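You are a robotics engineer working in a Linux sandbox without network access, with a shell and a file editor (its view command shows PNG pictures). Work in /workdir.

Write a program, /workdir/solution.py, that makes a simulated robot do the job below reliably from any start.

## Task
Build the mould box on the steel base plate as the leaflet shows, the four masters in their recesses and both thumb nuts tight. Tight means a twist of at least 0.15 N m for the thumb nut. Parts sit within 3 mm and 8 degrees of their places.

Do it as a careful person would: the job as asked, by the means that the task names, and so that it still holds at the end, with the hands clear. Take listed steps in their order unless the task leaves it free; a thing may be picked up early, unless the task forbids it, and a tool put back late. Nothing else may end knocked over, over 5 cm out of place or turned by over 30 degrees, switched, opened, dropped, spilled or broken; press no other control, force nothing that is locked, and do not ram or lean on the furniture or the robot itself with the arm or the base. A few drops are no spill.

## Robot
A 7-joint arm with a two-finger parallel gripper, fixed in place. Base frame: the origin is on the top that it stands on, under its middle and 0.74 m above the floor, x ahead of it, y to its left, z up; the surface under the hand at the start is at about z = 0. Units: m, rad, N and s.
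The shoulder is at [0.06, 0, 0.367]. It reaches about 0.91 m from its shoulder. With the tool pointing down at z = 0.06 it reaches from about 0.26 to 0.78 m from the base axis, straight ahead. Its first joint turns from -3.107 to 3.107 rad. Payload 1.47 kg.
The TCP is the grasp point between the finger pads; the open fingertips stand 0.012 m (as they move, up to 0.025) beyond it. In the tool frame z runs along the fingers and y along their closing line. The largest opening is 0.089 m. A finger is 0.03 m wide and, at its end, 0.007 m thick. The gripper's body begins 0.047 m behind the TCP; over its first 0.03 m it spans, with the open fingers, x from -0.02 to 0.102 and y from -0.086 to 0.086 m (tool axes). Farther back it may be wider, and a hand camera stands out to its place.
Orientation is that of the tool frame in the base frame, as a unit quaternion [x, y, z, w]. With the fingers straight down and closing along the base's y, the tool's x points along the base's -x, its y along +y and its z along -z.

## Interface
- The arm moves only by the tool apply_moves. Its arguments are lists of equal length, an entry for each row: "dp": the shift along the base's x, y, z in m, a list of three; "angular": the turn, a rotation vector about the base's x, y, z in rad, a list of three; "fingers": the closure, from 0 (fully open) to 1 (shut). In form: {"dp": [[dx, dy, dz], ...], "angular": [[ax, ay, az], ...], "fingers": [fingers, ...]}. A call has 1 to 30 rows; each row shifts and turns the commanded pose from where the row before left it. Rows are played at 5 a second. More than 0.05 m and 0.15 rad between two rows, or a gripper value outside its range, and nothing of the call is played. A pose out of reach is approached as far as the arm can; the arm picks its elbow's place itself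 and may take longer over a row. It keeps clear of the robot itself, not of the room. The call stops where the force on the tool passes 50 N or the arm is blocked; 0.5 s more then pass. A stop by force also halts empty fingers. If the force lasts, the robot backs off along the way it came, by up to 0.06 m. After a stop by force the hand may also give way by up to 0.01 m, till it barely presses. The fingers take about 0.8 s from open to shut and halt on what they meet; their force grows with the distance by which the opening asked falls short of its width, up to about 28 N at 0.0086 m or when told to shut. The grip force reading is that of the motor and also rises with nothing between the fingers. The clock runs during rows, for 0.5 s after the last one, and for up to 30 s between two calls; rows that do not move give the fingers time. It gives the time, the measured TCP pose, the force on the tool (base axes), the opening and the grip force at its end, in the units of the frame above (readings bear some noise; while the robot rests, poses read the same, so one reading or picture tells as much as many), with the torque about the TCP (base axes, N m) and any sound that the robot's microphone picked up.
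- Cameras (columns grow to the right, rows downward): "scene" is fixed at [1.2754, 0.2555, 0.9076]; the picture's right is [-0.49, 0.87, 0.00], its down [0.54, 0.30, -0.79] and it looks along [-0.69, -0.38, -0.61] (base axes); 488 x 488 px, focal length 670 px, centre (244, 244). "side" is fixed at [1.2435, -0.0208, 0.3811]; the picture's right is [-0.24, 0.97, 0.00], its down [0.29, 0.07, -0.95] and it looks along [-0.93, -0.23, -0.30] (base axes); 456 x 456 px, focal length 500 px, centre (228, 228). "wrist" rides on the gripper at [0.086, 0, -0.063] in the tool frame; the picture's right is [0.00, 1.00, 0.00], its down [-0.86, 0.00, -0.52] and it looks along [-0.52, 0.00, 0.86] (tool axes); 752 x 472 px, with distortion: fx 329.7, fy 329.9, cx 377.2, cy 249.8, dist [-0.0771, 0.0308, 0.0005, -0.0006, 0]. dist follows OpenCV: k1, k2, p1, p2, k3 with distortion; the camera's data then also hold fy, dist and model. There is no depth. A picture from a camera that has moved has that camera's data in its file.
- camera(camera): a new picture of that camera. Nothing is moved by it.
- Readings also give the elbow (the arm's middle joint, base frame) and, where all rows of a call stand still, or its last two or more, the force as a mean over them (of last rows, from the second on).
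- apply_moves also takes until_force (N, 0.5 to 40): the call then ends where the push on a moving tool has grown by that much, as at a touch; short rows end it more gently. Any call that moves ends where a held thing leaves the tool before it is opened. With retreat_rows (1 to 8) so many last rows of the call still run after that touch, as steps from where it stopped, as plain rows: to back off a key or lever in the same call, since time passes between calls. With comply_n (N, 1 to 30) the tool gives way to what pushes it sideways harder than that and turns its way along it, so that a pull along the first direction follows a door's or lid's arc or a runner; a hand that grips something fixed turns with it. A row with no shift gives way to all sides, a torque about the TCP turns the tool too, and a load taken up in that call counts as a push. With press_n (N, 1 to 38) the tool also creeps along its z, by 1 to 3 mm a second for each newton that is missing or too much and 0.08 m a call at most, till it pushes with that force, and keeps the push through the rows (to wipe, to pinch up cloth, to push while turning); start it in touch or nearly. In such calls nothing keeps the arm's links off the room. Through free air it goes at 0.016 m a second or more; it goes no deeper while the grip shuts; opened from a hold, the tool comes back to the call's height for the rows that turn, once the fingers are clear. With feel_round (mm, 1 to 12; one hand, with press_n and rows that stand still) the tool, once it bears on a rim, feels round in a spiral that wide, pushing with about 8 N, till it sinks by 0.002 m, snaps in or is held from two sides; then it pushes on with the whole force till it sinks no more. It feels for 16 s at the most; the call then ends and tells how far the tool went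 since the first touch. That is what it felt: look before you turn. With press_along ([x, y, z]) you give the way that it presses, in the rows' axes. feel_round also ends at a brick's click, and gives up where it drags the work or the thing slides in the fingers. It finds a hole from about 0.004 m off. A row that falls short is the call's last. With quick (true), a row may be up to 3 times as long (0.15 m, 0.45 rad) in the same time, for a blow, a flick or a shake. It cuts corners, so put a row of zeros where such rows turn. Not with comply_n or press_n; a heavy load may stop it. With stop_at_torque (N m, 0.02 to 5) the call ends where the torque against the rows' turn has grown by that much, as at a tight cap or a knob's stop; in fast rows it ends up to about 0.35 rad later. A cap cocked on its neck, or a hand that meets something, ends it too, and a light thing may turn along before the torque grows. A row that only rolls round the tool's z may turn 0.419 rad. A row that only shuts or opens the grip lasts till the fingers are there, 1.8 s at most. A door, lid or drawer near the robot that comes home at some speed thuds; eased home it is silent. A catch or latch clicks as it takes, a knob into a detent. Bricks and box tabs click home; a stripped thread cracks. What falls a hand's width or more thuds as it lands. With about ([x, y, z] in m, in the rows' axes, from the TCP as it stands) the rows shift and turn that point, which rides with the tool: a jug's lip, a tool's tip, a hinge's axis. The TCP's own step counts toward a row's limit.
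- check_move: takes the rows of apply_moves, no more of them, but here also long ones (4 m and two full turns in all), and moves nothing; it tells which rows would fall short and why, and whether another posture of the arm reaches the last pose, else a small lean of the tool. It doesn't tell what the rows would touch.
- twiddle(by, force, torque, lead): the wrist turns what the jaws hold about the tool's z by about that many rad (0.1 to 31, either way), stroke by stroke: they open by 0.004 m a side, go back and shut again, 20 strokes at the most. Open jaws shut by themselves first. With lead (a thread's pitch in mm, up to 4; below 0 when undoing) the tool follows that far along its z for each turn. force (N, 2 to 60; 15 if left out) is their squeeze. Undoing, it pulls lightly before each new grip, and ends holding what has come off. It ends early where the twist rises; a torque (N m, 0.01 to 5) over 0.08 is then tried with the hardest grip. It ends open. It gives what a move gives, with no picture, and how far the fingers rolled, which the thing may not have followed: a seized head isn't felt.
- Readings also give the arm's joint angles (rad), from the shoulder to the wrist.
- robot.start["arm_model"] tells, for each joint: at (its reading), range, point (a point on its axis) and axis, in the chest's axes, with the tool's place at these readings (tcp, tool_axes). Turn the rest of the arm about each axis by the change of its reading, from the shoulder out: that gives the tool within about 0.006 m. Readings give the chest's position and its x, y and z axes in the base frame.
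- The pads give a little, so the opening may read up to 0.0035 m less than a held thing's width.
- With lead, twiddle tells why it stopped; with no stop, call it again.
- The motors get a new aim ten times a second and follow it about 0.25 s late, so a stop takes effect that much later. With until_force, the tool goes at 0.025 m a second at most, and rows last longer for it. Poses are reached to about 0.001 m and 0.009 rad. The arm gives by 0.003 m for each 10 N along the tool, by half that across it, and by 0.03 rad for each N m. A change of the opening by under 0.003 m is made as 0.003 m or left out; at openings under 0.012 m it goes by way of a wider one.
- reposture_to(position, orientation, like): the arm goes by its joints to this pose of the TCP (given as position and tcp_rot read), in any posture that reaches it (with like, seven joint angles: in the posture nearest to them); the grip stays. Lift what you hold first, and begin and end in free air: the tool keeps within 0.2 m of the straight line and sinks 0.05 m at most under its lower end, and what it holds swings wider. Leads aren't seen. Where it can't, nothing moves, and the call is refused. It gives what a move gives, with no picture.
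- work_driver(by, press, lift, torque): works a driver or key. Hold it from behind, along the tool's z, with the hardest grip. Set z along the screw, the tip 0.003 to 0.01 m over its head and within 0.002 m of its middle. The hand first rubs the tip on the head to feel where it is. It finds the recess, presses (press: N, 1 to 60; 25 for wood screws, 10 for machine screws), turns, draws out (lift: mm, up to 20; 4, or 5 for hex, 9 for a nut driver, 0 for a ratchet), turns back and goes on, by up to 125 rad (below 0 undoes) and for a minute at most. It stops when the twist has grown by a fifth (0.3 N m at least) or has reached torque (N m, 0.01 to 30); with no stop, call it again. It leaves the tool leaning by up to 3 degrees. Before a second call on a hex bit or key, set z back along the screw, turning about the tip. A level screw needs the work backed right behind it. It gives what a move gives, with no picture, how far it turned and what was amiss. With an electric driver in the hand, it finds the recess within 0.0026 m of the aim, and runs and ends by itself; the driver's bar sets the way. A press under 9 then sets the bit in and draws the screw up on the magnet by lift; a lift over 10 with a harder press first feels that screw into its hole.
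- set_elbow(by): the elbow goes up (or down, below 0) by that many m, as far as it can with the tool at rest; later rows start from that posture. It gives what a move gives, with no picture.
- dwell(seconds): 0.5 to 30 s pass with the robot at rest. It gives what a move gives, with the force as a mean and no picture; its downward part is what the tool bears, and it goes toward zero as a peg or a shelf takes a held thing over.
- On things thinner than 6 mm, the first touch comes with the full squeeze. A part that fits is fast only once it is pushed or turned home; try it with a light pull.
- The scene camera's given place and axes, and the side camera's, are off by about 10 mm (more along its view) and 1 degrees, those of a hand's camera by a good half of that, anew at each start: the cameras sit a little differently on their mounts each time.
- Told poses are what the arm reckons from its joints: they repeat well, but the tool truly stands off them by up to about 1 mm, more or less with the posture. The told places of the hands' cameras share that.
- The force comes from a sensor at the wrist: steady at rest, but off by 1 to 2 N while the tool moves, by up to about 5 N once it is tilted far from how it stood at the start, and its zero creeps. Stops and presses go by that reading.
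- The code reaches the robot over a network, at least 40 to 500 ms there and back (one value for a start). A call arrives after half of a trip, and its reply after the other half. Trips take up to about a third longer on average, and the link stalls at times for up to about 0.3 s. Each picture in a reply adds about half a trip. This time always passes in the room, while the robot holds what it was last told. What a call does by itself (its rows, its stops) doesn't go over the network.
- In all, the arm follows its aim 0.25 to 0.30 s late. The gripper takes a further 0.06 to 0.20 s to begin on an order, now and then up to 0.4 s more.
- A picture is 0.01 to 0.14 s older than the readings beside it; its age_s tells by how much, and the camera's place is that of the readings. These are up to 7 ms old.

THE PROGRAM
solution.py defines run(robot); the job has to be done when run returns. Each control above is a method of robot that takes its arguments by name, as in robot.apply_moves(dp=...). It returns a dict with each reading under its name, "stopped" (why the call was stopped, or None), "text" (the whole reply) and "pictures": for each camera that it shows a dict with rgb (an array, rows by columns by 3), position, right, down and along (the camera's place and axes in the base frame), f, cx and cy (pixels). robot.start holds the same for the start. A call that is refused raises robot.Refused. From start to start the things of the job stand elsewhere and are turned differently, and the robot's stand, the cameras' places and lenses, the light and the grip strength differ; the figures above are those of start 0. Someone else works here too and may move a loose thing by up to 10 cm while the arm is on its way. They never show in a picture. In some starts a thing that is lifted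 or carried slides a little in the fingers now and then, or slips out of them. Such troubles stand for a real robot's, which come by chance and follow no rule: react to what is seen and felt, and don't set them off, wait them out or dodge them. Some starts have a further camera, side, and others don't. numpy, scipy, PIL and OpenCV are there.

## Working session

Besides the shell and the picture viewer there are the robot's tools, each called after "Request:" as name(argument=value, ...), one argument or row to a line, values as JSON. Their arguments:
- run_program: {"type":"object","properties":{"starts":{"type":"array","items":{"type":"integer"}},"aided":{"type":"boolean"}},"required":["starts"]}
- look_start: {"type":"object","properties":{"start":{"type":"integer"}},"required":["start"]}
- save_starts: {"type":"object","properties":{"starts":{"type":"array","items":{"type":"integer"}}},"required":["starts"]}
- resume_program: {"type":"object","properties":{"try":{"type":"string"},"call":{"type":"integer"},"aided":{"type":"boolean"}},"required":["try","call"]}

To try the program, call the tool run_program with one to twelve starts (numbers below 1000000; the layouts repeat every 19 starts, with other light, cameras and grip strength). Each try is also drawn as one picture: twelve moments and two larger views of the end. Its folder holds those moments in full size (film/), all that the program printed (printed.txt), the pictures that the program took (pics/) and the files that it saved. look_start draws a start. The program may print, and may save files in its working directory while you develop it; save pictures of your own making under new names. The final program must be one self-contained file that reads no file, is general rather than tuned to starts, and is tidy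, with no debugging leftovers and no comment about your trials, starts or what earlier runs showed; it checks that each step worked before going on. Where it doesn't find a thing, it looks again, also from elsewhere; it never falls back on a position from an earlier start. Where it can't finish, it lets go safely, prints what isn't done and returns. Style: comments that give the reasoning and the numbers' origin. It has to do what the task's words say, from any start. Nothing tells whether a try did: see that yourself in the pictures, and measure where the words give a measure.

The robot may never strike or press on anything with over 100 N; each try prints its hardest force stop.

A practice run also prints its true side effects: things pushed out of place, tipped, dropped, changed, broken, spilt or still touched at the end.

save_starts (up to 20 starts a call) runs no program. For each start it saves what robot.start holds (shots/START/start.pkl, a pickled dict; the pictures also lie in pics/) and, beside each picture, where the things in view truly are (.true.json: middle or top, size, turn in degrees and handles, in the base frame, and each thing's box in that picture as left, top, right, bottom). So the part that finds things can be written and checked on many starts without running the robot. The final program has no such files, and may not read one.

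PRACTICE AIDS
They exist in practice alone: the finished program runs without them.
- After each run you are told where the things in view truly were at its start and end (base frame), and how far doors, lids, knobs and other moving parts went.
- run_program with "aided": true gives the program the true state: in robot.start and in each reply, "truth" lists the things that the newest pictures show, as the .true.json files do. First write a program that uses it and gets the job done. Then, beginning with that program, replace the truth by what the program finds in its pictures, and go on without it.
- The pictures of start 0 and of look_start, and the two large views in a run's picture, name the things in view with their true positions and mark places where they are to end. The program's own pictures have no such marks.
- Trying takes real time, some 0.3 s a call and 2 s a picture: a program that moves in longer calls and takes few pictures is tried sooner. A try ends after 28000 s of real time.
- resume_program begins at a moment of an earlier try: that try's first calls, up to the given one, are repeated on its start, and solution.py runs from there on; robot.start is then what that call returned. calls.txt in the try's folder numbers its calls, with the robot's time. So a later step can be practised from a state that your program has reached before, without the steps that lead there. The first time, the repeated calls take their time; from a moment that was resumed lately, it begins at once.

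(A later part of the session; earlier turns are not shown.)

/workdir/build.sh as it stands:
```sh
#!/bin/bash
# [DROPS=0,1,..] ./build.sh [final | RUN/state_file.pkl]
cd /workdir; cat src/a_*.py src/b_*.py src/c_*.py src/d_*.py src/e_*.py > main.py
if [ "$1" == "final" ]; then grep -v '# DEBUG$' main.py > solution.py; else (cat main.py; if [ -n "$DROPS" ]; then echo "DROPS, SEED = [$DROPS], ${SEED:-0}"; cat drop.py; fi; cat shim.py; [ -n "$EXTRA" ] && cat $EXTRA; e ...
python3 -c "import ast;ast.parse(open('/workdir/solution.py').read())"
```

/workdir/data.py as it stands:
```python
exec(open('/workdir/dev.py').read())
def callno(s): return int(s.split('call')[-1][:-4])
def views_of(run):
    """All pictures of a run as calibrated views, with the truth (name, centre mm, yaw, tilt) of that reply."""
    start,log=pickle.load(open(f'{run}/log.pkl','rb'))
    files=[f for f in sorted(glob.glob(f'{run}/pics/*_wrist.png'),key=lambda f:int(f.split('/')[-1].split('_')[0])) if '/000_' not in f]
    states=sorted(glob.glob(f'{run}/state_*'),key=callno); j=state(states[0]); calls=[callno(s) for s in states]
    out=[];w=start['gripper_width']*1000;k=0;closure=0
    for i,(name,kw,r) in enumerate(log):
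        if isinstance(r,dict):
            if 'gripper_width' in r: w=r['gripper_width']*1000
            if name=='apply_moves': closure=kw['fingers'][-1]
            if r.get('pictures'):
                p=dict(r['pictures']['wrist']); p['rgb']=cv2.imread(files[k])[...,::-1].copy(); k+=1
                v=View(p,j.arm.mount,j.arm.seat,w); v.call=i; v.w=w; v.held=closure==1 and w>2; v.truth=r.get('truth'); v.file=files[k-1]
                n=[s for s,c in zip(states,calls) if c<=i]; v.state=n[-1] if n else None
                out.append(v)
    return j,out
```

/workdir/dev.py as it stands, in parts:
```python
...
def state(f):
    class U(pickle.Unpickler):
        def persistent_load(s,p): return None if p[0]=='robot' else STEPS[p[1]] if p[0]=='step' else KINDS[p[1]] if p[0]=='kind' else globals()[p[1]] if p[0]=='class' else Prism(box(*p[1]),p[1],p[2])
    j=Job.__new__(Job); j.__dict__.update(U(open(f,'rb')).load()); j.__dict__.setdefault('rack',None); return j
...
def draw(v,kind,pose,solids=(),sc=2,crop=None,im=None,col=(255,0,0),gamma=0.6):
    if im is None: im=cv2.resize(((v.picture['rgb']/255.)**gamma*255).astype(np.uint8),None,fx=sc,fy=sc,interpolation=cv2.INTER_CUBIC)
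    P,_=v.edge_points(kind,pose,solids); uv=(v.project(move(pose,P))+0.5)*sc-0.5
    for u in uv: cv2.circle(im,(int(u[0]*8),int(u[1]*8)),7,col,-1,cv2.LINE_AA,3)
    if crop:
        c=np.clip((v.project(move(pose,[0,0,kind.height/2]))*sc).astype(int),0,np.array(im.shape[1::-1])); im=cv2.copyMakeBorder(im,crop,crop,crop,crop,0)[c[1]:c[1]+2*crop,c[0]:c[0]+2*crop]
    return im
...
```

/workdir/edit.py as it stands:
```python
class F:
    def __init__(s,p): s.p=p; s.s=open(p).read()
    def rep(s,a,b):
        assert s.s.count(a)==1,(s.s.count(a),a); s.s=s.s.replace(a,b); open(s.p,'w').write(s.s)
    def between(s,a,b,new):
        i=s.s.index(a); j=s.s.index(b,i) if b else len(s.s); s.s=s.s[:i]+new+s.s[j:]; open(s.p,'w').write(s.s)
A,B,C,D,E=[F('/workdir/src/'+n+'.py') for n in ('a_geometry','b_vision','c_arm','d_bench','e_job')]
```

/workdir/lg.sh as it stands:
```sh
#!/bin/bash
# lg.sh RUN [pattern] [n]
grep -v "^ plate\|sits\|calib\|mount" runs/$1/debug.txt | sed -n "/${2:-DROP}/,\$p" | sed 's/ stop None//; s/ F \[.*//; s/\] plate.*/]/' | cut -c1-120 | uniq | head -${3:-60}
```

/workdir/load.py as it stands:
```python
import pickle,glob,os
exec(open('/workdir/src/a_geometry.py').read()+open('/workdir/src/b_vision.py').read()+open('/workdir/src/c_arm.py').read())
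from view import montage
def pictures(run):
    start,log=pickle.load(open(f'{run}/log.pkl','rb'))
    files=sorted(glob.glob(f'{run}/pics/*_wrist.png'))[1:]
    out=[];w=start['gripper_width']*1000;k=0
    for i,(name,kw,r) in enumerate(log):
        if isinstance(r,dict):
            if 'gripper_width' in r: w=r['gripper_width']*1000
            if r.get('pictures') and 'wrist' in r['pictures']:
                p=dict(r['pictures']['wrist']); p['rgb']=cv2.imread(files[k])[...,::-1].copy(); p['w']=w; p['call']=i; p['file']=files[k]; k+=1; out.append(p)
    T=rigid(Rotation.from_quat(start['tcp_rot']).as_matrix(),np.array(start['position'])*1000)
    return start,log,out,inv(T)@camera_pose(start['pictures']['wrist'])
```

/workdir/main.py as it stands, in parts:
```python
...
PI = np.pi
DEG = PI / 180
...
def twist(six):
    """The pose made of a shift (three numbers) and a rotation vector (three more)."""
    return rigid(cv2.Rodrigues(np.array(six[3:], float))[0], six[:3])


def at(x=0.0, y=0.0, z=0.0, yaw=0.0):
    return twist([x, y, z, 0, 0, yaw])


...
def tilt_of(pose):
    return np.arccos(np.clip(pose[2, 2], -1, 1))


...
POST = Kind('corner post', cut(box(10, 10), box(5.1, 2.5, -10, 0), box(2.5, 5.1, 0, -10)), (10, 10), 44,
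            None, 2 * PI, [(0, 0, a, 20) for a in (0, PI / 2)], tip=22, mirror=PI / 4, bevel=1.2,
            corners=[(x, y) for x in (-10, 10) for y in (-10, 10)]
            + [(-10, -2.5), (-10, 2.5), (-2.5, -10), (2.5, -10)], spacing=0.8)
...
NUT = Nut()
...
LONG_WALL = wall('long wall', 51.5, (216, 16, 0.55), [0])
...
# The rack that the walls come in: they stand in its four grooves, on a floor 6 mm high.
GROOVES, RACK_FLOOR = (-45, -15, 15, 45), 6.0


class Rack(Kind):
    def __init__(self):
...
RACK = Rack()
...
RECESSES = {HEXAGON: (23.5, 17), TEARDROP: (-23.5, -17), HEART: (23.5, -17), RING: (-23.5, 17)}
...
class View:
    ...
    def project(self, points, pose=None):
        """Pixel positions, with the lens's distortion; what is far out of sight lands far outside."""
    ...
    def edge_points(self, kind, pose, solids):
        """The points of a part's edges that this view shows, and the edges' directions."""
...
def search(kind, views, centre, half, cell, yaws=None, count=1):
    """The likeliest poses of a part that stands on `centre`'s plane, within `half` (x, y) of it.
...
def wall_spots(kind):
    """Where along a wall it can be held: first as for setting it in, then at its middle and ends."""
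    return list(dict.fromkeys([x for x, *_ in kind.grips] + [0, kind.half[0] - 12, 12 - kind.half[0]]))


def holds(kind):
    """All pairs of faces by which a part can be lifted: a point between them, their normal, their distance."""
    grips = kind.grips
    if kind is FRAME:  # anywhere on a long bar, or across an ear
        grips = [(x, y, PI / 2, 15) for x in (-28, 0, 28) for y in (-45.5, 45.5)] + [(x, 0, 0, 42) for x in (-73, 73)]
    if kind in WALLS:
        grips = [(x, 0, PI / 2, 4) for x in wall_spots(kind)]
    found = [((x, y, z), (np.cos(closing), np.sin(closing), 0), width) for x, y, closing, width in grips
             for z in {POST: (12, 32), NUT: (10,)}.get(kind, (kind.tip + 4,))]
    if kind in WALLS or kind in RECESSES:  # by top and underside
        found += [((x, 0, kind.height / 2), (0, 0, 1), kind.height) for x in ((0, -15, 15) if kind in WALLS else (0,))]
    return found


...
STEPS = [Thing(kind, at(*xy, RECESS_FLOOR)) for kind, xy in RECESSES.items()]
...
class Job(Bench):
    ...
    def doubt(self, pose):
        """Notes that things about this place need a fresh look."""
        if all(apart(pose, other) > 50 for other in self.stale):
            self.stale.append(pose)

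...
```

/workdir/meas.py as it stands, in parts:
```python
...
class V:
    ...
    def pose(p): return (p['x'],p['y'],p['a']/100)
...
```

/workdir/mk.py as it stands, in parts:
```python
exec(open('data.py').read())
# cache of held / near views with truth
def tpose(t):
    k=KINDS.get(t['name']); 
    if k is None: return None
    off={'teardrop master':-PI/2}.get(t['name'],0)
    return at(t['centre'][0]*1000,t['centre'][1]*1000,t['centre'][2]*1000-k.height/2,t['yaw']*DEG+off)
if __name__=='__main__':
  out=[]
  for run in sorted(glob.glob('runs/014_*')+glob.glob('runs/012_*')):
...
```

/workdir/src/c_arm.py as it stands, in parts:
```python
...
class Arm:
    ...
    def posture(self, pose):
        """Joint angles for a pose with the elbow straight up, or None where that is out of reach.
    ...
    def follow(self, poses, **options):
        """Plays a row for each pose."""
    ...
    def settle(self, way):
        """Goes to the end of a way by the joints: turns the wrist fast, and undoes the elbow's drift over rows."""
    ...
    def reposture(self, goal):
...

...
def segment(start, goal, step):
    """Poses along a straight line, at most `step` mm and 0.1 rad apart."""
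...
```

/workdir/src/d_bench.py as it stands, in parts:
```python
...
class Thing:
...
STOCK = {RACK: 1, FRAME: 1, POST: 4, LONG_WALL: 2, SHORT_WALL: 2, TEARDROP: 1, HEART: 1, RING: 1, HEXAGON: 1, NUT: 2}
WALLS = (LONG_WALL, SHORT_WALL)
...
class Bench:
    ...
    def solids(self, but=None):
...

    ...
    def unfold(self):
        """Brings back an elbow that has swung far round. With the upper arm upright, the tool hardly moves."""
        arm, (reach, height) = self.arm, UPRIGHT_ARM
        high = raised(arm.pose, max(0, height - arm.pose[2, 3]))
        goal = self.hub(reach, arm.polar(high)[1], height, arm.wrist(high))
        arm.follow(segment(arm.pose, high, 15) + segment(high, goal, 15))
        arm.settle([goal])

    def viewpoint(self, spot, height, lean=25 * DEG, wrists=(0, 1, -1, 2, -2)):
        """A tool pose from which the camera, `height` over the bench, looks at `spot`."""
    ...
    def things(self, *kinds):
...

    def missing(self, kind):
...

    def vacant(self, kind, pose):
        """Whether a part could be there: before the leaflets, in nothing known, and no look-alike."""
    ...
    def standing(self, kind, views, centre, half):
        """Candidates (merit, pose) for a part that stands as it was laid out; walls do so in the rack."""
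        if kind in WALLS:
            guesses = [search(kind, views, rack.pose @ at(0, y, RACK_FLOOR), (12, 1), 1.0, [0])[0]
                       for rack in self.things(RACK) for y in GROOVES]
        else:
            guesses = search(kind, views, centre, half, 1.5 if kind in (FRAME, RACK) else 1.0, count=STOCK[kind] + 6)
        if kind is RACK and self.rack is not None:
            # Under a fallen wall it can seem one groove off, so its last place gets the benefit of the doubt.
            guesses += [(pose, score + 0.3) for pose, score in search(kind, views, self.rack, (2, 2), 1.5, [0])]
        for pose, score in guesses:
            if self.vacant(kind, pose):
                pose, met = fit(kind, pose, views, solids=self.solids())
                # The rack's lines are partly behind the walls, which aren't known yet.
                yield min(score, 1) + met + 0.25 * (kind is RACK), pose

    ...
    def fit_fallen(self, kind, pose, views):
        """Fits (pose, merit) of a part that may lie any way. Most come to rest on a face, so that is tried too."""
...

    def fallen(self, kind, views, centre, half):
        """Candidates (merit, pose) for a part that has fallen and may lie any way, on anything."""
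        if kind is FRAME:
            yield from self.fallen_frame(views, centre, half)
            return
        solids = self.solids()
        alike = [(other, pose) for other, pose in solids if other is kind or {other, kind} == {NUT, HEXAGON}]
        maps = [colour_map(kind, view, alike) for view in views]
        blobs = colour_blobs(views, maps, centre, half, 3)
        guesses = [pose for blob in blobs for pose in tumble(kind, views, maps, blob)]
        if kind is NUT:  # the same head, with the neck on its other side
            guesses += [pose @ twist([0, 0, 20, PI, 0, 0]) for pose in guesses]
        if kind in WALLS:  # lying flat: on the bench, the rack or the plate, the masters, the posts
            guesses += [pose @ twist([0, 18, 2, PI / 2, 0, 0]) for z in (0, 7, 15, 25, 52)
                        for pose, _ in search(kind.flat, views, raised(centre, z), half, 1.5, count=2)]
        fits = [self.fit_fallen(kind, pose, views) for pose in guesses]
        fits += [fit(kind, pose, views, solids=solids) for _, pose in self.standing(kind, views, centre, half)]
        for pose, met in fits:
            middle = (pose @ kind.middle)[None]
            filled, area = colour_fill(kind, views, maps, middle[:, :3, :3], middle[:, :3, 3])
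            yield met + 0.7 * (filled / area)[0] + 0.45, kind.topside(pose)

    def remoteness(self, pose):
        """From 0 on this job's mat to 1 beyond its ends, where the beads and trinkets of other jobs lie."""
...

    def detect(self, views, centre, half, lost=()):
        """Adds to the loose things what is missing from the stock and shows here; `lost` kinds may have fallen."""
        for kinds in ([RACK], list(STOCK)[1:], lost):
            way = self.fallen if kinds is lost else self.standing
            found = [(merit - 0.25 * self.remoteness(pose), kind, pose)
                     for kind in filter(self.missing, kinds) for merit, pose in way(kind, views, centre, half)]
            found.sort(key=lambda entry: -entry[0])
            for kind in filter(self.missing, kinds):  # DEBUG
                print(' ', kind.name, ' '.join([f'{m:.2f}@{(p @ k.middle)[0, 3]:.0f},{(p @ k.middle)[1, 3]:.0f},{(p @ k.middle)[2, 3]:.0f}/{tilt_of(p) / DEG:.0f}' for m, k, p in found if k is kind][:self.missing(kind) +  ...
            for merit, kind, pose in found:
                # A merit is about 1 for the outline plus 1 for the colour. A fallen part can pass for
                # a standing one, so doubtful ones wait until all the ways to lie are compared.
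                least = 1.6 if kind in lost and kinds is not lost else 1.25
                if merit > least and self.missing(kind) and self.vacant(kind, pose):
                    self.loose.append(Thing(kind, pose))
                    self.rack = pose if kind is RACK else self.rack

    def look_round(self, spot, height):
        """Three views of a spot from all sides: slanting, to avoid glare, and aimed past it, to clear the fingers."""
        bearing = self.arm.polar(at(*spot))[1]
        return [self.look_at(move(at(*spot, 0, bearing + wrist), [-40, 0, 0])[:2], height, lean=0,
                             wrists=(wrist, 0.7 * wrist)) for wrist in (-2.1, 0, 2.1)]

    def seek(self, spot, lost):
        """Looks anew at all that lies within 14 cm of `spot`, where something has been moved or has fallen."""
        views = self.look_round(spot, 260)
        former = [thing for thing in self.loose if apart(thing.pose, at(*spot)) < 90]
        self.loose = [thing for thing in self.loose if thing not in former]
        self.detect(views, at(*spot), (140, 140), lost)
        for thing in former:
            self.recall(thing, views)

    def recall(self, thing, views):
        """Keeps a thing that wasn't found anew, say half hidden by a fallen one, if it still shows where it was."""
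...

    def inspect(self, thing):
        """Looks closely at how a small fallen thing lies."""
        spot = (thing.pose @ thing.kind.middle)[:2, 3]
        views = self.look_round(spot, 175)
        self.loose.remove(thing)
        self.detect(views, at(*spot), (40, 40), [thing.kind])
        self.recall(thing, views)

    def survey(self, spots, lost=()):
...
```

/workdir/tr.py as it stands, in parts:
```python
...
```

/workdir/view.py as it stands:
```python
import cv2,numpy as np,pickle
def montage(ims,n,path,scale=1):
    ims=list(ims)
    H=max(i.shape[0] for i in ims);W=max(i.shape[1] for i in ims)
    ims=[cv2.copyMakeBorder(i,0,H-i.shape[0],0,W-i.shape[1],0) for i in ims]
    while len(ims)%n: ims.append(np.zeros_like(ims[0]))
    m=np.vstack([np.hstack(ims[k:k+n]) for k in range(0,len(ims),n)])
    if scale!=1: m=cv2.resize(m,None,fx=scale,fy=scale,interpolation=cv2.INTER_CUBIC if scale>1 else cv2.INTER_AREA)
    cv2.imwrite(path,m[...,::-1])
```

View /tmp/m.png

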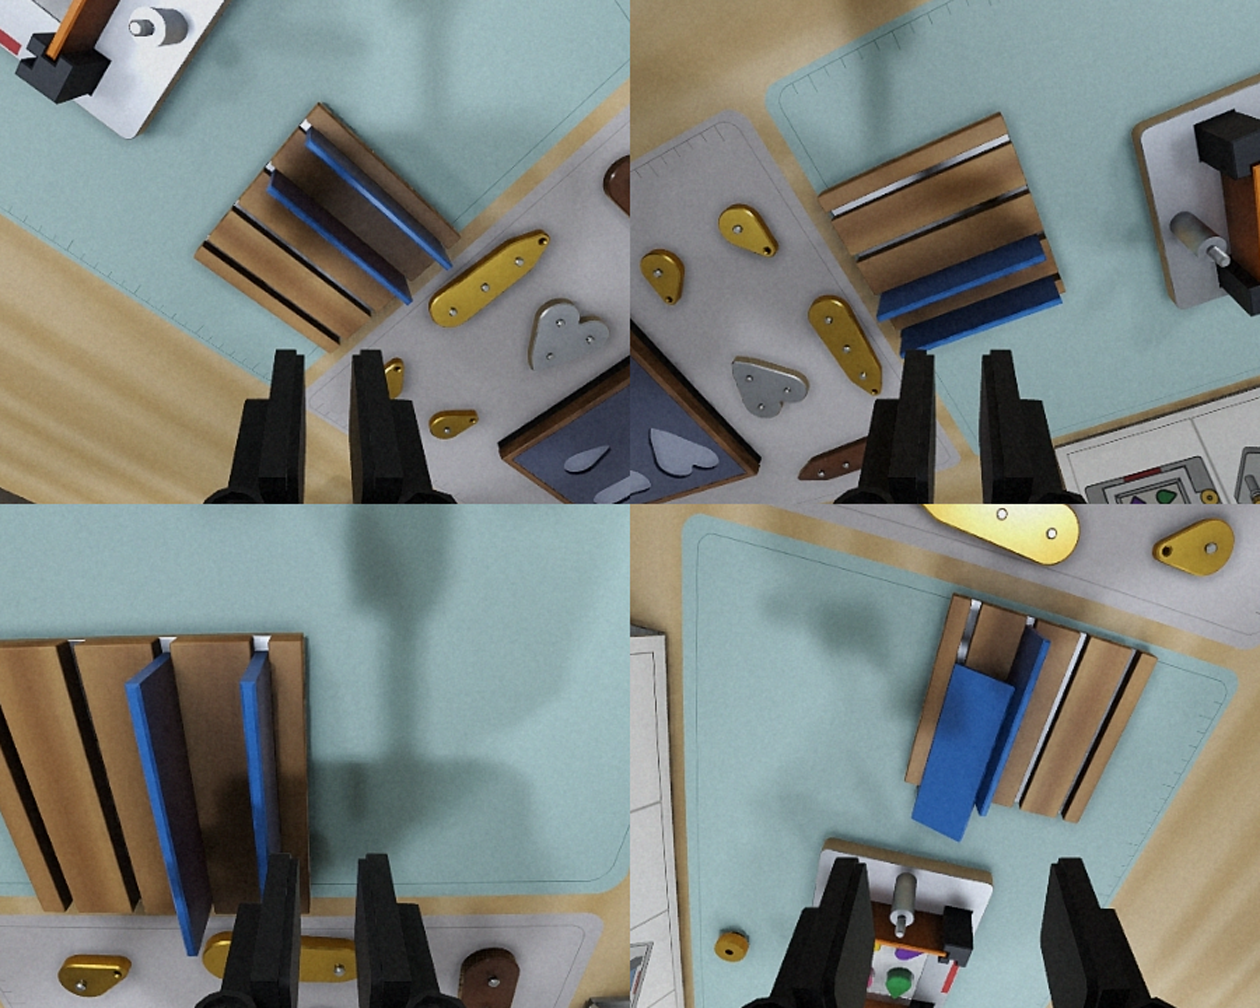

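```bash
cd /workdir; python3 - <<'EOF'
import cv2, glob, pickle
from view import montage
def pic(run, call):
    s,l=pickle.load(open(f'runs/{run}/log.pkl','rb'))
    n=sum(1 for x in l[:call] if x[0]=='camera')
    return cv2.imread([f for f in sorted(glob.glob(f'runs/{run}/pics/*_wrist.png'), key=lambda f:int(f.split('/')[-1].split('_')[0])) if not f.endswith('000_wrist.png')][n-1])[...,::-1]
montage([pic('031_start55',k)[60:420,150:600] for k in (471,492,513,539)],2,'/tmp/m.png',1.3)
EOF
./lg.sh 031_start58 "DROP thumb" 60; python3 tr.py 031_start58 "thumb" 1315 1720 | awk '{print $3, $(NF-4),$(NF-3),$(NF-2),$(NF-1),$NF}' | uniq -f1 | head -30
```

```text
DROP thumb nut at [ 140. -168.   82.] t 1319
Trying again: dropped thumb nut.
  thumb nut 1.25@473,-67,8/0
  thumb nut 1.72@473,-68,13/89 1.72@473,-68,13/89
  thumb nut 1.11@473,-65,8/0 0.16@442,-65,7/0
  thumb nut 1.41@473,-68,10/54 1.39@474,-66,15/136
thumb nut: cost inf t 1384
  awkward 2.7 of 266
  near: met 0.27 moved [ 0.5 -0.4 -0.5] 3.8
Trying again: the thumb nut is not where it was seen.
  thumb nut 1.17@472,-67,8/0 0.27@369,-131,7/0
  thumb nut 1.55@473,-68,11/61 1.53@471,-66,12/103
  thumb nut 1.09@473,-66,8/0 0.16@442,-65,7/0
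  thumb nut 1.46@473,-68,10/55 1.41@473,-69,10/55
thumb nut: cost inf t 1464
  awkward 2.8 of 252
  near: met 0.28 moved [-0.4  0.6 -0.8] 3.7
Trying again: the thumb nut is not where it was seen.
  thumb nut 
  thumb nut 1.73@473,-68,11/90 1.57@473,-67,11/63
  thumb nut 0.18@466,-48,8/0 0.16@466,-95,8/0
  thumb nut 1.42@473,-68,10/54 1.39@472,-69,11/54
thumb nut: cost inf t 1546
  awkward 1.9 of 380
  near: met 0.36 moved [0.6 0.2 0.3] 3.5
Trying again: the thumb nut is not where it was seen.
  thumb nut 0.65@385,-153,8/0 0.22@390,-130,8/0
  thumb nut 1.72@473,-68,11/90 1.71@473,-68,13/89
  thumb nut 0.17@464,-47,8/0 0.15@467,-95,8/0
  thumb nut 1.43@473,-68,11/61 1.41@473,-68,10/55
thumb nut: cost inf t 1629
  awkward 11.8 of 394
  near: met 0.49 moved [-0.7 -0.7 -0.5] -6.2
  grip 14.9 of 24.5 err [0.1 0.3 0.2]
Trying again: the fingers did not get the thumb nut.
  thumb nut 1.24@485,-51,8/0 0.63@385,-153,8/0
  thumb nut 1.55@485,-52,11/46 1.50@483,-51,11/38
  thumb nut 1.09@485,-50,7/0 0.16@455,-66,8/0
  thumb nut 1.40@487,-50,15/131 1.39@486,-50,15/136
thumb nut: cost inf t 1723
  awkward 9.8 of 376
  near: met 0.37 moved [-0.6  0.2  0.3] 5.0
Trying again: the thumb nut is not where it was seen.
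  thumb nut 1.21@484,-52,8/0 0.62@385,-155,8/0
  thumb nut 1.68@486,-53,13/89 1.46@485,-50,14/142
  thumb nut 1.07@485,-51,8/0 0.17@455,-68,8/0
  thumb nut 1.39@482,-51,11/46 1.38@484,-52,11/46
thumb nut: cost inf t 1803
  awkward 1.7 of 348
  near: met 0.40 moved [ 0.6 -0.   0.1] 0.7
  grip 15.2 of 24.5 err [ 0.2 -0.1  0.2]
Trying again: the fingers did not get the thumb nut.
  thumb nut 1.24@485,-51,7/0 0.25@357,-129,8/0
  thumb nut 1.75@486,-52,11/90 1.48@485,-47,13/90
  thumb nut 1.12@485,-51,8/0 0.17@457,-42,7/0
  thumb nut 1.40@486,-52,11/50 1.38@484,-51,14/134
thumb nut: cost inf t 1890
  awkward 2.6 of 320
  near: met 0.23 moved [-0.2  0.9 -1. ] -0.1
Trying again: the thumb nut is not where it was seen.
1316 ([384.0, -107.0, 8.0], -48.0, 1)
1318 ([383.0, -107.0, 27.0], -48.0, 1)
1319 ([436.0, -83.0, 13.0], -157.0, 90)
1321 ([472.0, -67.0, 13.0], 23.0, 90)
1659 ([470.0, -64.0, 13.0], 36.0, 83)
1661 ([485.0, -52.0, 13.0], -145.0, 90)
```

View /tmp/m.png

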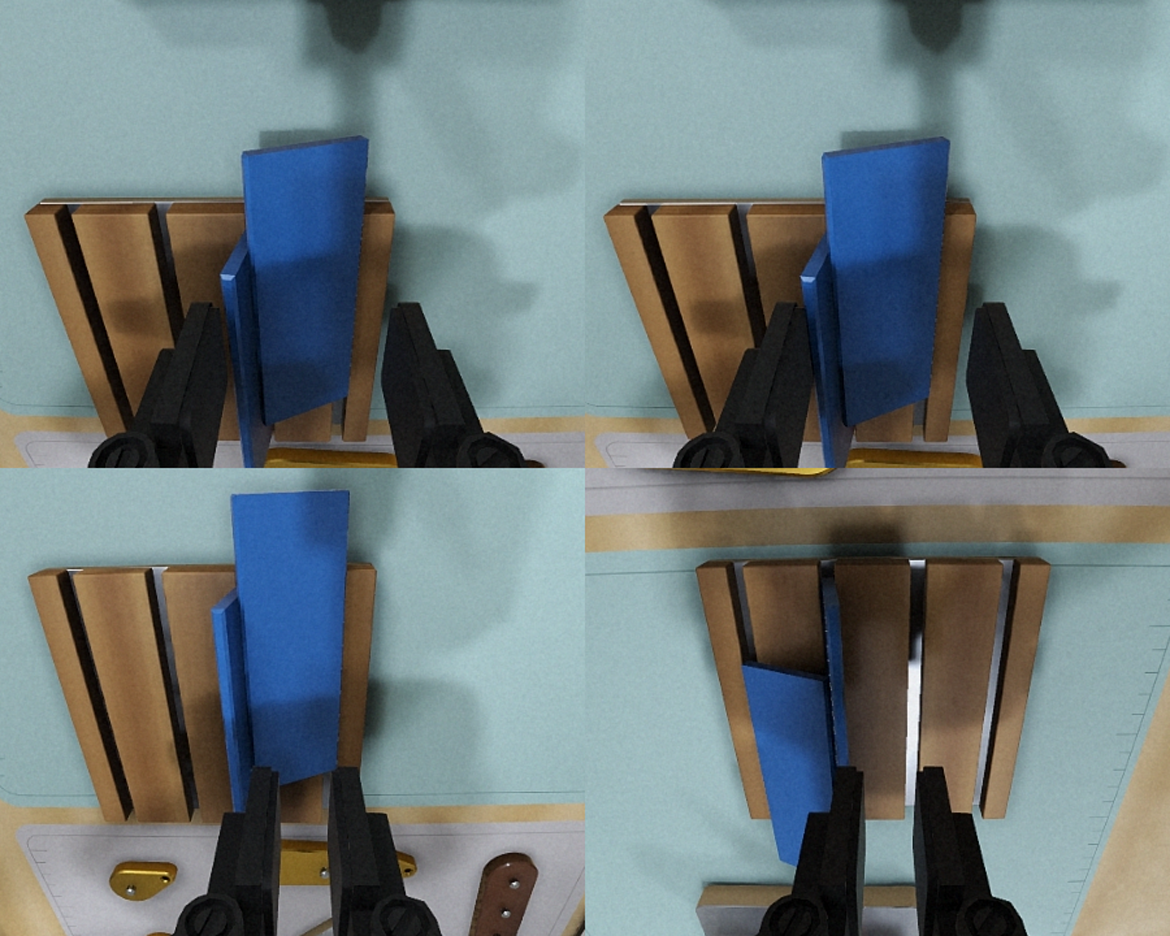

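```bash
cd /workdir; cat rs.py; echo ----; cat pq.py; echo ----; cat ef.py | head -60
```

```text
exec(open('/workdir/dev.py').read())
import io,contextlib
if os.environ.get('X'): exec(open(os.environ['X']).read())
L={}
for d in sorted(glob.glob('runs/01[789]_*')+glob.glob('runs/02[24]_*')):
    f=sorted(glob.glob(d+'/state_0[4-9]*'))
    if f: L[int(d.split('start')[1])%19]=f[-1]
for n in sorted(L):
    j=state(L[n]); j.built=STEPS[:11]; j.loose=j.things(RACK,FRAME,NUT); j.load=None; j.failed=[]; line=f'{n}:'
    for kind in WALLS:
        p=twist([0,0,0,PI/2,0,0])@inv(kind.middle); held=inv(downward([0,0,23],0))@p; _,tool=best_release(kind,held,36)
        C=[j.cost(raised(r,1),40)+j.scoop_plan(Thing(kind,r@held))[0] for r in j.rests(kind,held,tool)]
        line+=' '+''.join('x' if min(C[k:k+6])==np.inf else 'o' for k in range(0,24,6))
    print(line,end=' | ')
----
exec(open('data.py').read())
from multiprocessing import Pool
cv2.setNumThreads(1)
if os.environ.get('X'): exec(open(os.environ['X']).read())
def one(run):
    j,V=views_of(run); out=[]
    for v in V:
        if not v.truth or v.state is None or v.held: continue
        n=int(v.state.split('state_')[1][:2])
        if not 4<=n<8 or v.tool[2,3]>125: continue
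        T=[t for t in v.truth if t['name']=='corner post' and (t['tilt']<3 or t['tilt']>177)]
        if not T: continue
        t=min(T,key=lambda t:np.linalg.norm(np.array(t['centre'][:2])*1000-v.tool[:2,3])); c=np.array(t['centre'])*1000
        if np.linalg.norm(c[:2]-v.tool[:2,3])>8: continue
        p=at(c[0],c[1],c[2]-22,t['yaw']*DEG)
        F=[fit(POST,p@at(yaw=k*PI/2),[v]) for k in range(4)]
        S=[slotted(f[0],v) for f in F] if 'slotted' in globals() else [0]*4
        out.append((run[5:8]+run[-2:],v.call,round(c[2]),t['tilt']>90,np.round([f[1] for f in F],2),np.round(S,2)))
    return out
R=sum(Pool(2).map(one,sorted(glob.glob('runs/024_*[1-69]')+glob.glob('runs/022_*')+glob.glob('runs/017_*'))),[])
for col in (5,):
  for z in (0,1):
    G=[r for r in R if (r[2]>25)==z and not r[3]]; M=np.array([r[col][0]-r[col][1:].max() for r in G]); print(col,z,len(M),np.sort(M)[:8].round(2),np.median(M).round(2))
print([(r[1],r[5].tolist()) for r in R if r[0]=="02446"][-4:])
----
exec(open('data.py').read())
from multiprocessing import Pool
cv2.setNumThreads(1)
def one(run):
    j,V=views_of(run); out=[]; seen=set()
    for st in sorted(glob.glob(run+'/state_12*'),key=callno)[1:]:
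        W=[v for v in V if v.state==st][:3]; j=state(st)
        if len(W)<3 or not j.stale or any(v.held for v in W): continue
        T=[t for v in W for t in v.truth if t['name']=='clamp frame']
        if not T: continue
        t=T[0]; c=np.array(t['centre'])*1000; key=tuple((c/5).round())
        if key in seen: continue
        seen.add(key); j.load=None; j.loose=[x for x in j.loose if x.kind is not FRAME]; t0=time.time()
        F=sorted([f for f in j.fallen(FRAME,W,at(*j.stale[-1][:2,3]),(140,140)) if j.vacant(FRAME,f[1])],key=lambda f:-f[0])
        m,p=F[0]; out.append(f"{run[5:8]+run[-2:]} z{c[2]:.0f}/{t['tilt']} {m:.2f} {((p@FRAME.middle)[:3,3]-c).round(1)} {tilt_of(p)/DEG:.0f} {time.time()-t0:.0f}s")
    return out
print('\n'.join(sum(Pool(2).map(one,[f'runs/024_start{n}' for n in (41,45,39,42)],1),[])))
```

```bash
cd /workdir; cat data.py; cat dev.py | head -50
```

```text
exec(open('/workdir/dev.py').read())
def callno(s): return int(s.split('call')[-1][:-4])
def views_of(run):
    """All pictures of a run as calibrated views, with the truth (name, centre mm, yaw, tilt) of that reply."""
    start,log=pickle.load(open(f'{run}/log.pkl','rb'))
    files=[f for f in sorted(glob.glob(f'{run}/pics/*_wrist.png'),key=lambda f:int(f.split('/')[-1].split('_')[0])) if '/000_' not in f]
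    states=sorted(glob.glob(f'{run}/state_*'),key=callno); j=state(states[0]); calls=[callno(s) for s in states]
    out=[];w=start['gripper_width']*1000;k=0;closure=0
    for i,(name,kw,r) in enumerate(log):
        if isinstance(r,dict):
            if 'gripper_width' in r: w=r['gripper_width']*1000
            if name=='apply_moves': closure=kw['fingers'][-1]
            if r.get('pictures'):
                p=dict(r['pictures']['wrist']); p['rgb']=cv2.imread(files[k])[...,::-1].copy(); k+=1
                v=View(p,j.arm.mount,j.arm.seat,w); v.call=i; v.w=w; v.held=closure==1 and w>2; v.truth=r.get('truth'); v.file=files[k-1]
                n=[s for s,c in zip(states,calls) if c<=i]; v.state=n[-1] if n else None
                out.append(v)
    return j,out
import pickle,glob,os,sys,time,re
exec(open('/workdir/main.py').read())
exec(open('/workdir/load.py').read().split('from view import montage')[1]); from view import montage
KINDS={k.name:k for k in [*STOCK,PLATE]}
def state(f):
    class U(pickle.Unpickler):
        def persistent_load(s,p): return None if p[0]=='robot' else STEPS[p[1]] if p[0]=='step' else KINDS[p[1]] if p[0]=='kind' else globals()[p[1]] if p[0]=='class' else Prism(box(*p[1]),p[1],p[2])
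    j=Job.__new__(Job); j.__dict__.update(U(open(f,'rb')).load()); j.__dict__.setdefault('rack',None); return j
def opened(run,n=None):
    s,l,P,seat=pictures(run); j=state(sorted(glob.glob(f'{run}/state_{"%02d"%n if n is not None else ""}*'))[0])
    V=[View(p,j.arm.mount,j.arm.seat,p['w']) for p in P]
    return j,V,l
def draw(v,kind,pose,solids=(),sc=2,crop=None,im=None,col=(255,0,0),gamma=0.6):
    if im is None: im=cv2.resize(((v.picture['rgb']/255.)**gamma*255).astype(np.uint8),None,fx=sc,fy=sc,interpolation=cv2.INTER_CUBIC)
    P,_=v.edge_points(kind,pose,solids); uv=(v.project(move(pose,P))+0.5)*sc-0.5
    for u in uv: cv2.circle(im,(int(u[0]*8),int(u[1]*8)),7,col,-1,cv2.LINE_AA,3)
    if crop:
        c=np.clip((v.project(move(pose,[0,0,kind.height/2]))*sc).astype(int),0,np.array(im.shape[1::-1])); im=cv2.copyMakeBorder(im,crop,crop,crop,crop,0)[c[1]:c[1]+2*crop,c[0]:c[0]+2*crop]
    return im
np.set_printoptions(suppress=True,linewidth=150)
```

```bash
cd /workdir; ./build.sh; cat > q5.py <<'EOF'
exec(open('data.py').read())
run='runs/031_start55'; j,V=views_of(run)
j=state(run+'/state_10_call0471.pkl'); 
print([(t.kind.name,(t.pose@t.kind.middle)[:3,3].round(1),round(tilt_of(t.pose)/DEG)) for t in j.things(*WALLS,RACK)])
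v=[v for v in V if v.call in (470,471)][0]; t=j.things(LONG_WALL)[0]
a=draw(v,t.kind,t.pose,j.solids(t),sc=2)
W=[v for v in V if 450<v.call<467]
b=[draw(w,t.kind,t.pose,j.solids(t),sc=2,crop=170) for w in W]
print(len(v.edge_points(t.kind,t.pose,j.solids(t))[0]), [x for x in v.truth if 'long wall'==x['name']])
j2=state(run+'/state_10_call0435.pkl')
_,V8=views_of('runs/031_start58'); N=[v for v in V8 if v.state and v.state.split('state_')[1][:2]=='14']
print([(v.call,round(v.pose[2,3])) for v in N[:12]])
n=[]
for v in N[2:9]:
    T=[x for x in v.truth if 'thumb' in x['name'] and x['centre'][2]<0.03]
    if T:
        c=(v.project(np.array(T[0]['centre'])*1000)).astype(int); n.append(cv2.resize(cv2.copyMakeBorder(v.picture['rgb'],40,40,40,40,0)[c[1]:c[1]+80,c[0]:c[0]+80],(240,240),interpolation=cv2.INTER_CUBIC))
montage([a[200:880,500:1180],np.vstack([np.hstack(b[:2]),np.hstack([b[2],b[2]*0])])],2,'/tmp/m.png'); montage(n,4,'/tmp/n.png')
EOF
python3 q5.py
```

```text
[('rack', array([ 309.5, -285.5,    7.5]), 0), ('long wall', array([ 337.5, -317.1,   21.2]), 69), ('long wall', array([ 336.7, -316.1,   16.8]), 90)]
129 [{'name': 'long wall', 'centre': [0.309, -0.298, 0.024], 'size': [0.103, 0.004, 0.036], 'yaw': 180.0, 'tilt': 9, 'foot_top_z': [0.006, 0.042]}, {'name': 'long wall', 'centre': [0.337, -0.317, 0.022], 'size': [0.103, 0.004, 0.036], 'yaw': 180.0, 'tilt': 66, 'foot_top_z': [0.013, 0.032]}]
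[(568, 140), (580, 280), (585, 279), (590, 280), (595, 195), (600, 196), (605, 195), (611, 106), (616, 280), (621, 280), (626, 280), (631, 195)]
```

View /tmp/m.png

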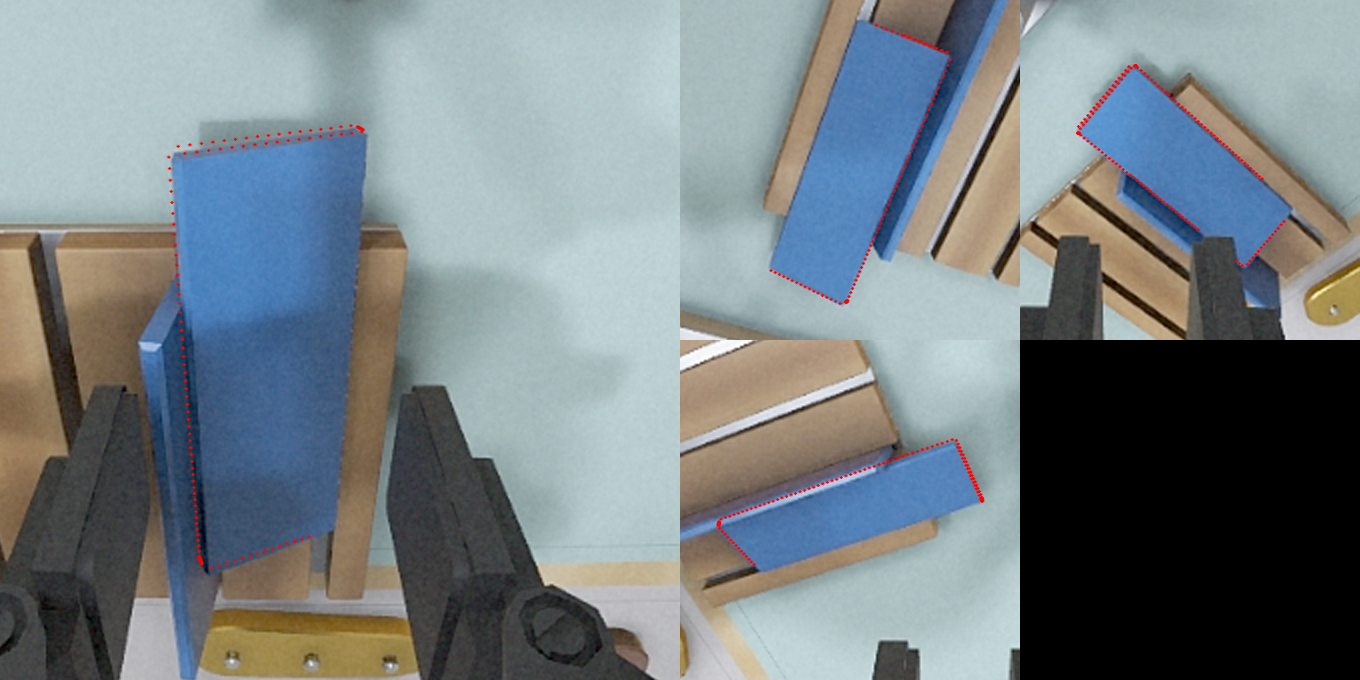

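View /tmp/n.png

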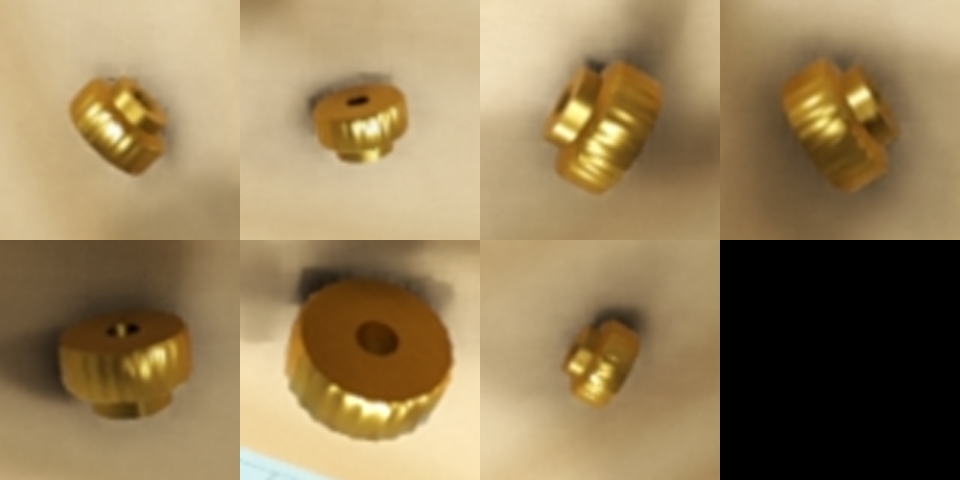

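```bash
cd /workdir; cat > /tmp/e.py <<'EOF'
exec(open('edit.py').read())
D.rep("""        arm.follow(segment(arm.pose, high, 15) + segment(high, goal, 15))
        arm.settle([goal])
""", """        arm.follow(segment(arm.pose, high, 15) + segment(high, goal, 15))
        if arm.posture(goal) is not None:
            arm.reposture(goal)
""")
D.rep("""            guesses = [search(kind, views, rack.pose @ at(0, y, RACK_FLOOR), (12, 1), 1.0, [0])[0]
                       for rack in self.things(RACK) for y in GROOVES]
""", """            guesses = [search(kind, views, rack.pose @ at(0, y, RACK_FLOOR) @ rock, (12, 1), 1.0, [0])[0]
                       for rack in self.things(RACK) for y in GROOVES for rock in ROCKS]
""")
A.rep("""GROOVES, RACK_FLOOR = (-45, -15, 15, 45), 6.0
""", """GROOVES, RACK_FLOOR = (-45, -15, 15, 45), 6.0
# A wall stands straight in its groove, or leans as far as the play lets it, about the groove's half height.
ROCKS = [at(z=4.5) @ twist([0, 0, 0, lean * DEG, 0, 0]) @ at(z=-4.5) for lean in (0, 9, -9)]
""")
D.rep("""    def fallen(self, kind, views, centre, half):
        \"\"\"Candidates (merit, pose) for a part that has fallen and may lie any way, on anything.\"\"\"
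""", """    def fallen(self, kind, views, centre, half, former):
        \"\"\"Candidates (merit, pose) for a part that has fallen and may lie any way, on anything.\"\"\"
""")
D.rep("""        if kind is NUT:  # the same head, with the neck on its other side
            guesses += [pose @ twist([0, 0, 20, PI, 0, 0]) for pose in guesses]
""", """        guesses += [thing.pose for thing in former if thing.kind is kind]
        if kind is NUT:  # the same head with the neck on its other side; or standing on its rim
            guesses += [pose @ twist([0, 0, 20, PI, 0, 0]) for pose in guesses]
            guesses += [at(*blob[:2], kind.half[0], yaw) @ twist([0, 0, 0, PI / 2, 0, 0]) @ at(z=-9)
                        for blob in blobs[:2] for yaw in np.arange(0, 360, 30) * DEG]
""")
D.between("    def detect(self, views, centre, half, lost=()):", "    def look_round(self", '''    def detect(self, views, centre, half, lost=(), former=()):
        """Adds to the loose things what is missing from the stock and shows here.

        The `lost` kinds may have fallen. The `former` things were known to be here before.
        """
        def ranked(kinds, way, *more):
            found = [(merit - 0.25 * self.remoteness(pose), kind, pose) for kind in filter(self.missing, kinds)
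                     for merit, pose in way(kind, views, centre, half, *more)]
            found.sort(key=lambda entry: -entry[0])
            for kind in filter(self.missing, kinds):  # DEBUG
                print(' ', kind.name, ' '.join([f'{m:.2f}@{(p @ k.middle)[0, 3]:.0f},{(p @ k.middle)[1, 3]:.0f},{(p @ k.middle)[2, 3]:.0f}/{tilt_of(p) / DEG:.0f}' for m, k, p in found if k is kind][:self.missing(kind) + 1]))  # DEBUG
            return found

        # A merit is about 1 for the outline plus 1 for the colour. A fallen part can pass for a
        # standing one, so doubtful ones wait until all the ways to lie are compared.
        for kinds in ([RACK], list(STOCK)[1:]):
            for merit, kind, pose in ranked(kinds, self.standing):
                if merit > (1.6 if kind in lost else 1.25):
                    self.admit(kind, pose)
        # Fallen parts are found one at a time, as each may hide another or be taken for two.
        for _ in range(sum(map(self.missing, lost))):
            if not any(self.admit(kind, pose) for merit, kind, pose in ranked(lost, self.fallen, former) if merit > 1.25):
                break
        # What wasn't found anew, say half hidden by a fallen part, is kept if it still shows where it was.
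        for thing in former:
            if self.missing(thing.kind):
                pose, met = self.fit_fallen(thing.kind, thing.pose, views)
                print(f'  recall {thing.kind.name} {met:.2f}')  # DEBUG
                if met > 0.5:
                    self.admit(thing.kind, pose)

    def admit(self, kind, pose):
        """Notes a loose thing, if one is missing and it could be there."""
        if not (self.missing(kind) and self.vacant(kind, pose)):
            return False
        self.loose.append(Thing(kind, pose))
        self.rack = pose if kind is RACK else self.rack
        return True

''')
D.between("        self.detect(views, at(*spot), (140, 140), lost)", "    def inspect(self", """        self.detect(views, at(*spot), (140, 140), lost, former)

""")
D.rep("""        self.detect(views, at(*spot), (40, 40), [thing.kind])
        self.recall(thing, views)
""", """        self.detect(views, at(*spot), (40, 40), [thing.kind], [thing])
""")
E.rep("""    found = [((x, y, z), (np.cos(closing), np.sin(closing), 0), width) for x, y, closing, width in grips
             for z in {POST: (12, 32), NUT: (10,)}.get(kind, (kind.tip + 4,))]
    if kind in WALLS or kind in RECESSES:  # by top and underside
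        found += [((x, 0, kind.height / 2), (0, 0, 1), kind.height) for x in ((0, -15, 15) if kind in WALLS else (0,))]
""", """    levels = (24, 32) if kind in WALLS else {POST: (12, 32), NUT: (10,)}.get(kind, (kind.tip + 4,))
    found = [((x, y, z), (np.cos(closing), np.sin(closing), 0), width)
             for x, y, closing, width in grips for z in levels]
    if kind in WALLS or kind in RECESSES:  # by top and underside
        spots = {0, -14, 14, *wall_spots(kind)} if kind in WALLS else [0]
        found += [((x, 0, kind.height / 2), (0, 0, 1), kind.height) for x in sorted(spots, key=abs)]
""")
EOF
python3 /tmp/e.py; ./build.sh; python3 - <<'EOF'
import pickle, glob, collections
C=collections.Counter()
for d in glob.glob('/workdir/runs/0[23]*'):
    try: s,l=pickle.load(open(d+'/log.pkl','rb'))
    except: continue
    seen=set()
    for n,kw,r in l:
        if n=='camera' and isinstance(r,dict):
            for t in r.get('truth') or []:
                if t['name'] in('long wall','short wall') and abs(t['centre'][2]-0.024)<0.0011 and t['tilt']<15: seen.add((t['name'],round(t['centre'][0],2),round(t['centre'][1],2),t['tilt']))
    C.update(x[3] for x in seen)
print(sorted(C.items()))
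EOF
cat ev.py
```

```text
[(0, 83), (5, 1), (9, 5), (10, 1)]
exec(open('mk.py').read().split("if __name__")[0])
cv2.setNumThreads(1)
if os.environ.get('X'): exec(open(os.environ['X']).read())
D=pickle.load(open('/tmp/drops.pkl','rb')); K=os.environ.get('K','')
from multiprocessing import Pool
def one(run):
    out=[];prev=[];seen=[]
    for n,(r,name,spot,st,P,T) in enumerate(D):
        if r!=run or not re.search(K,name): continue
        j=state(st); kind=KINDS[name]; j.load=None
        S=[View(p,j.arm.mount,j.arm.seat,w) for p,w in P]
        C=lambda t:np.array(t['centre'])*1000
        mid=lambda th:(th.pose@th.kind.middle)[:3,3]
        # keep only the known things of that kind that are truly still there
        near=lambda th:min([np.linalg.norm(C(t)-mid(th)) for t in T]+[99])
        j.loose=[th for th in j.loose+prev if th.kind is not kind or near(th)<6]
        T=[t for t in T if min([np.linalg.norm(C(t)-mid(th)) for th in j.things(kind)]+[99])>6 and abs(C(t)[:2]-spot).max()<140]
        t0=time.time()
        F=[(m,p,w) for w,way in (('s',j.standing),('f',j.fallen)) for m,p in way(kind,S,at(*spot),(140,140))]
        F=[(m+(0 if w=='f' else 1 if m>1.6 else -9),p,w) for m,p,w in F]
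        F=[f for f in sorted(F,key=lambda f:-f[0]) if j.vacant(kind,f[1])]
        def err(p):
            c=(p@kind.middle)[:3,3]; t=min(T,key=lambda t:np.linalg.norm(C(t)-c),default=None)
            if t is None: return 999,0,0
            tt=t['tilt'] if kind is NUT else min(t['tilt'],180-t['tilt'])
            return np.linalg.norm(C(t)-c),tilt_of(p)/DEG,tt
        if not F: out.append((n,f'{name} none {len(T)}',None)); continue
        m,p,w=F[0]; e,a,b=err(p); ok=e<3 and abs(a-b)<8
        wrong=[f for f in F if err(f[1])[0]>15]; other=[f for f in F if abs(err(f[1])[1]-a)>25 and err(f[1])[0]<15]
        out.append((n,f"{'ok ' if ok else 'BAD' if T else 'out'} {name[:6]} {w} {m:.2f} e{e:.1f} tilt {a:.0f}/{b} z{(p@kind.middle)[2,3]:.0f} other {other[0][0] if other else 0:.2f} wrong {wrong[0][0] if wrong else 0:.2f} {time.time()-t0:.0f}s",p))
        if e<15: prev.append(Thing(kind,p))
    return out
if __name__=='__main__':
    R=sum(Pool(2).map(one,sorted({d[0] for d in D})),[]); pickle.dump(R,open('/tmp/ev.pkl','wb'))
    R.sort(key=lambda r:D[r[0]][1])
    for n,l,p in R:
        if os.environ.get('V') or not l.startswith('ok') or float(l.split(' e')[0].split()[-1])<1.35: print(n,l)
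    print(sum(l.startswith('ok') for _,l,_ in R),'of',sum(not l.startswith('out') for _,l,_ in R))
```

```bash
cd /workdir; cat > es.py <<'EOF'
exec(open('data.py').read())
from multiprocessing import Pool
import io, contextlib
cv2.setNumThreads(1)
if os.environ.get('X'): exec(open(os.environ['X']).read())
LO,HI=map(int,os.environ.get('N','8,11').split(','))
def one(run):
    j,V=views_of(run); out=[]; seen=set()
    for st in sorted(glob.glob(run+'/state_*'),key=callno):
        j=state(st); n=len(j.built)
        if not LO<=n<=HI or j.load: continue
        W=[v for v in V if v.state==st]; kind=[s for s in STEPS if s not in j.built][0].kind
        if kind in WALLS:
            for r in j.things(RACK): j.doubt(r.pose)
        if not j.stale or len(W)<3 or not W[0].truth: continue
        T={(t['name'],*np.round(t['centre'],3)):t for v in W[:3] for t in v.truth}.values()
        key=tuple(sorted((t['name'],*np.round(t['centre'],2)) for t in T if t['name'] in ([k.name for k in WALLS] if kind in WALLS else [kind.name])))
        if key in seen: continue
        seen.add(key); Q=list(W); lost=WALLS if kind in WALLS else (kind,)
        def look_round(spot,h):
            S=[Q.pop(0) for _ in range(min(3,len(Q)))]
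            if len(S)<3 or abs(S[0].pose[2,3]-h-20)>12: raise StopIteration
            return S
        j.look_round=look_round; t0=time.time(); known=list(j.loose); line=''
        def report():
            s=''
            for th in j.things(*lost):
                if th in known: continue
                c=(th.pose@th.kind.middle)[:3,3]; t=min([t for t in T if t['name']==th.kind.name],key=lambda t:np.linalg.norm(np.array(t['centre'])*1000-c))
                e=np.linalg.norm(np.array(t['centre'])*1000-c); tt=t['tilt'] if kind is NUT else min(t['tilt'],180-t['tilt']); a=tilt_of(th.pose)/DEG
                s+=f" {th.kind.name[:2]}:{e:.1f}" + (f"/{a:.0f}:{tt}" if max(a,tt)>2 else '') + ('!!' if e>3 or abs(a-tt)>6 else '')
            return s+f' miss{sum(map(j.missing,lost))}'
        with contextlib.redirect_stdout(io.StringIO()), suppress(StopIteration):
            j.seek(j.stale.pop()[:2,3],lost); line=report()
            for th in j.things(kind):
                if th not in known and tilt_of(th.pose)>0.01 and max(kind.half)<20: j.inspect(th); line+=' ->'+report()
        out.append(f"{run[5:8]+run[-2:]} {st.split('state_')[1][:-4].replace('_call',':')}{line} {time.time()-t0:.0f}s")
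    return out
print('\n'.join(sum(Pool(2).map(one,sorted(sum((glob.glob('runs/'+a) for a in sys.argv[1:]),[])),1),[])))
EOF
time N=8,11 timeout 560 python3 es.py '031_start5[4579]' '031_start6*'
```

```text
03154 08:0351 0s
03154 09:0388 0s
03154 10:0425 0s
03154 11:0462 0s
03154 11:0489 0s
03154 11:0539 0s
03155 08:0334 0s
03155 09:0371 0s
03155 10:0408 0s
03155 10:0435 0s
03155 10:0786 0s
03157 08:0391 0s
03157 09:0428 0s
03157 10:0465 0s
03157 11:0502 0s
03157 11:0528 0s
03157 11:0569 0s
03157 11:0619 0s
03159 08:0421 0s
03159 09:0459 0s
03159 10:0498 0s
03159 11:0535 0s
03159 11:0562 0s
03159 11:0594 0s
03160 08:0355 lo:0.6 sh:0.1 sh:0.7 lo:0.4 miss0 4s
03160 09:0392 lo:0.5 sh:0.2 lo:0.3 miss0 4s
03160 10:0429 lo:0.3 lo:0.3 miss0 3s
03160 11:0492 lo:0.6 miss0 4s
03161 08:0397 0s
03161 09:0434 0s
03161 10:0471 0s
03161 11:0534 0s
real	0m29.857s
user	0m35.267s
sys	0m3.729s
```

```bash
cd /workdir; sed -i 's/abs(S\[0\].pose\[2,3\]-h-20)>12/abs(S[0].pose[2,3]-h-5)>30/' es.py; time N=8,11 timeout 570 python3 es.py '031_start5[4-9]' '031_start61' '028*' | cut -c1-100 | column -c 200
```

```text
bash: column: command not found

real	3m17.951s
user	6m14.947s
sys	0m8.680s
```

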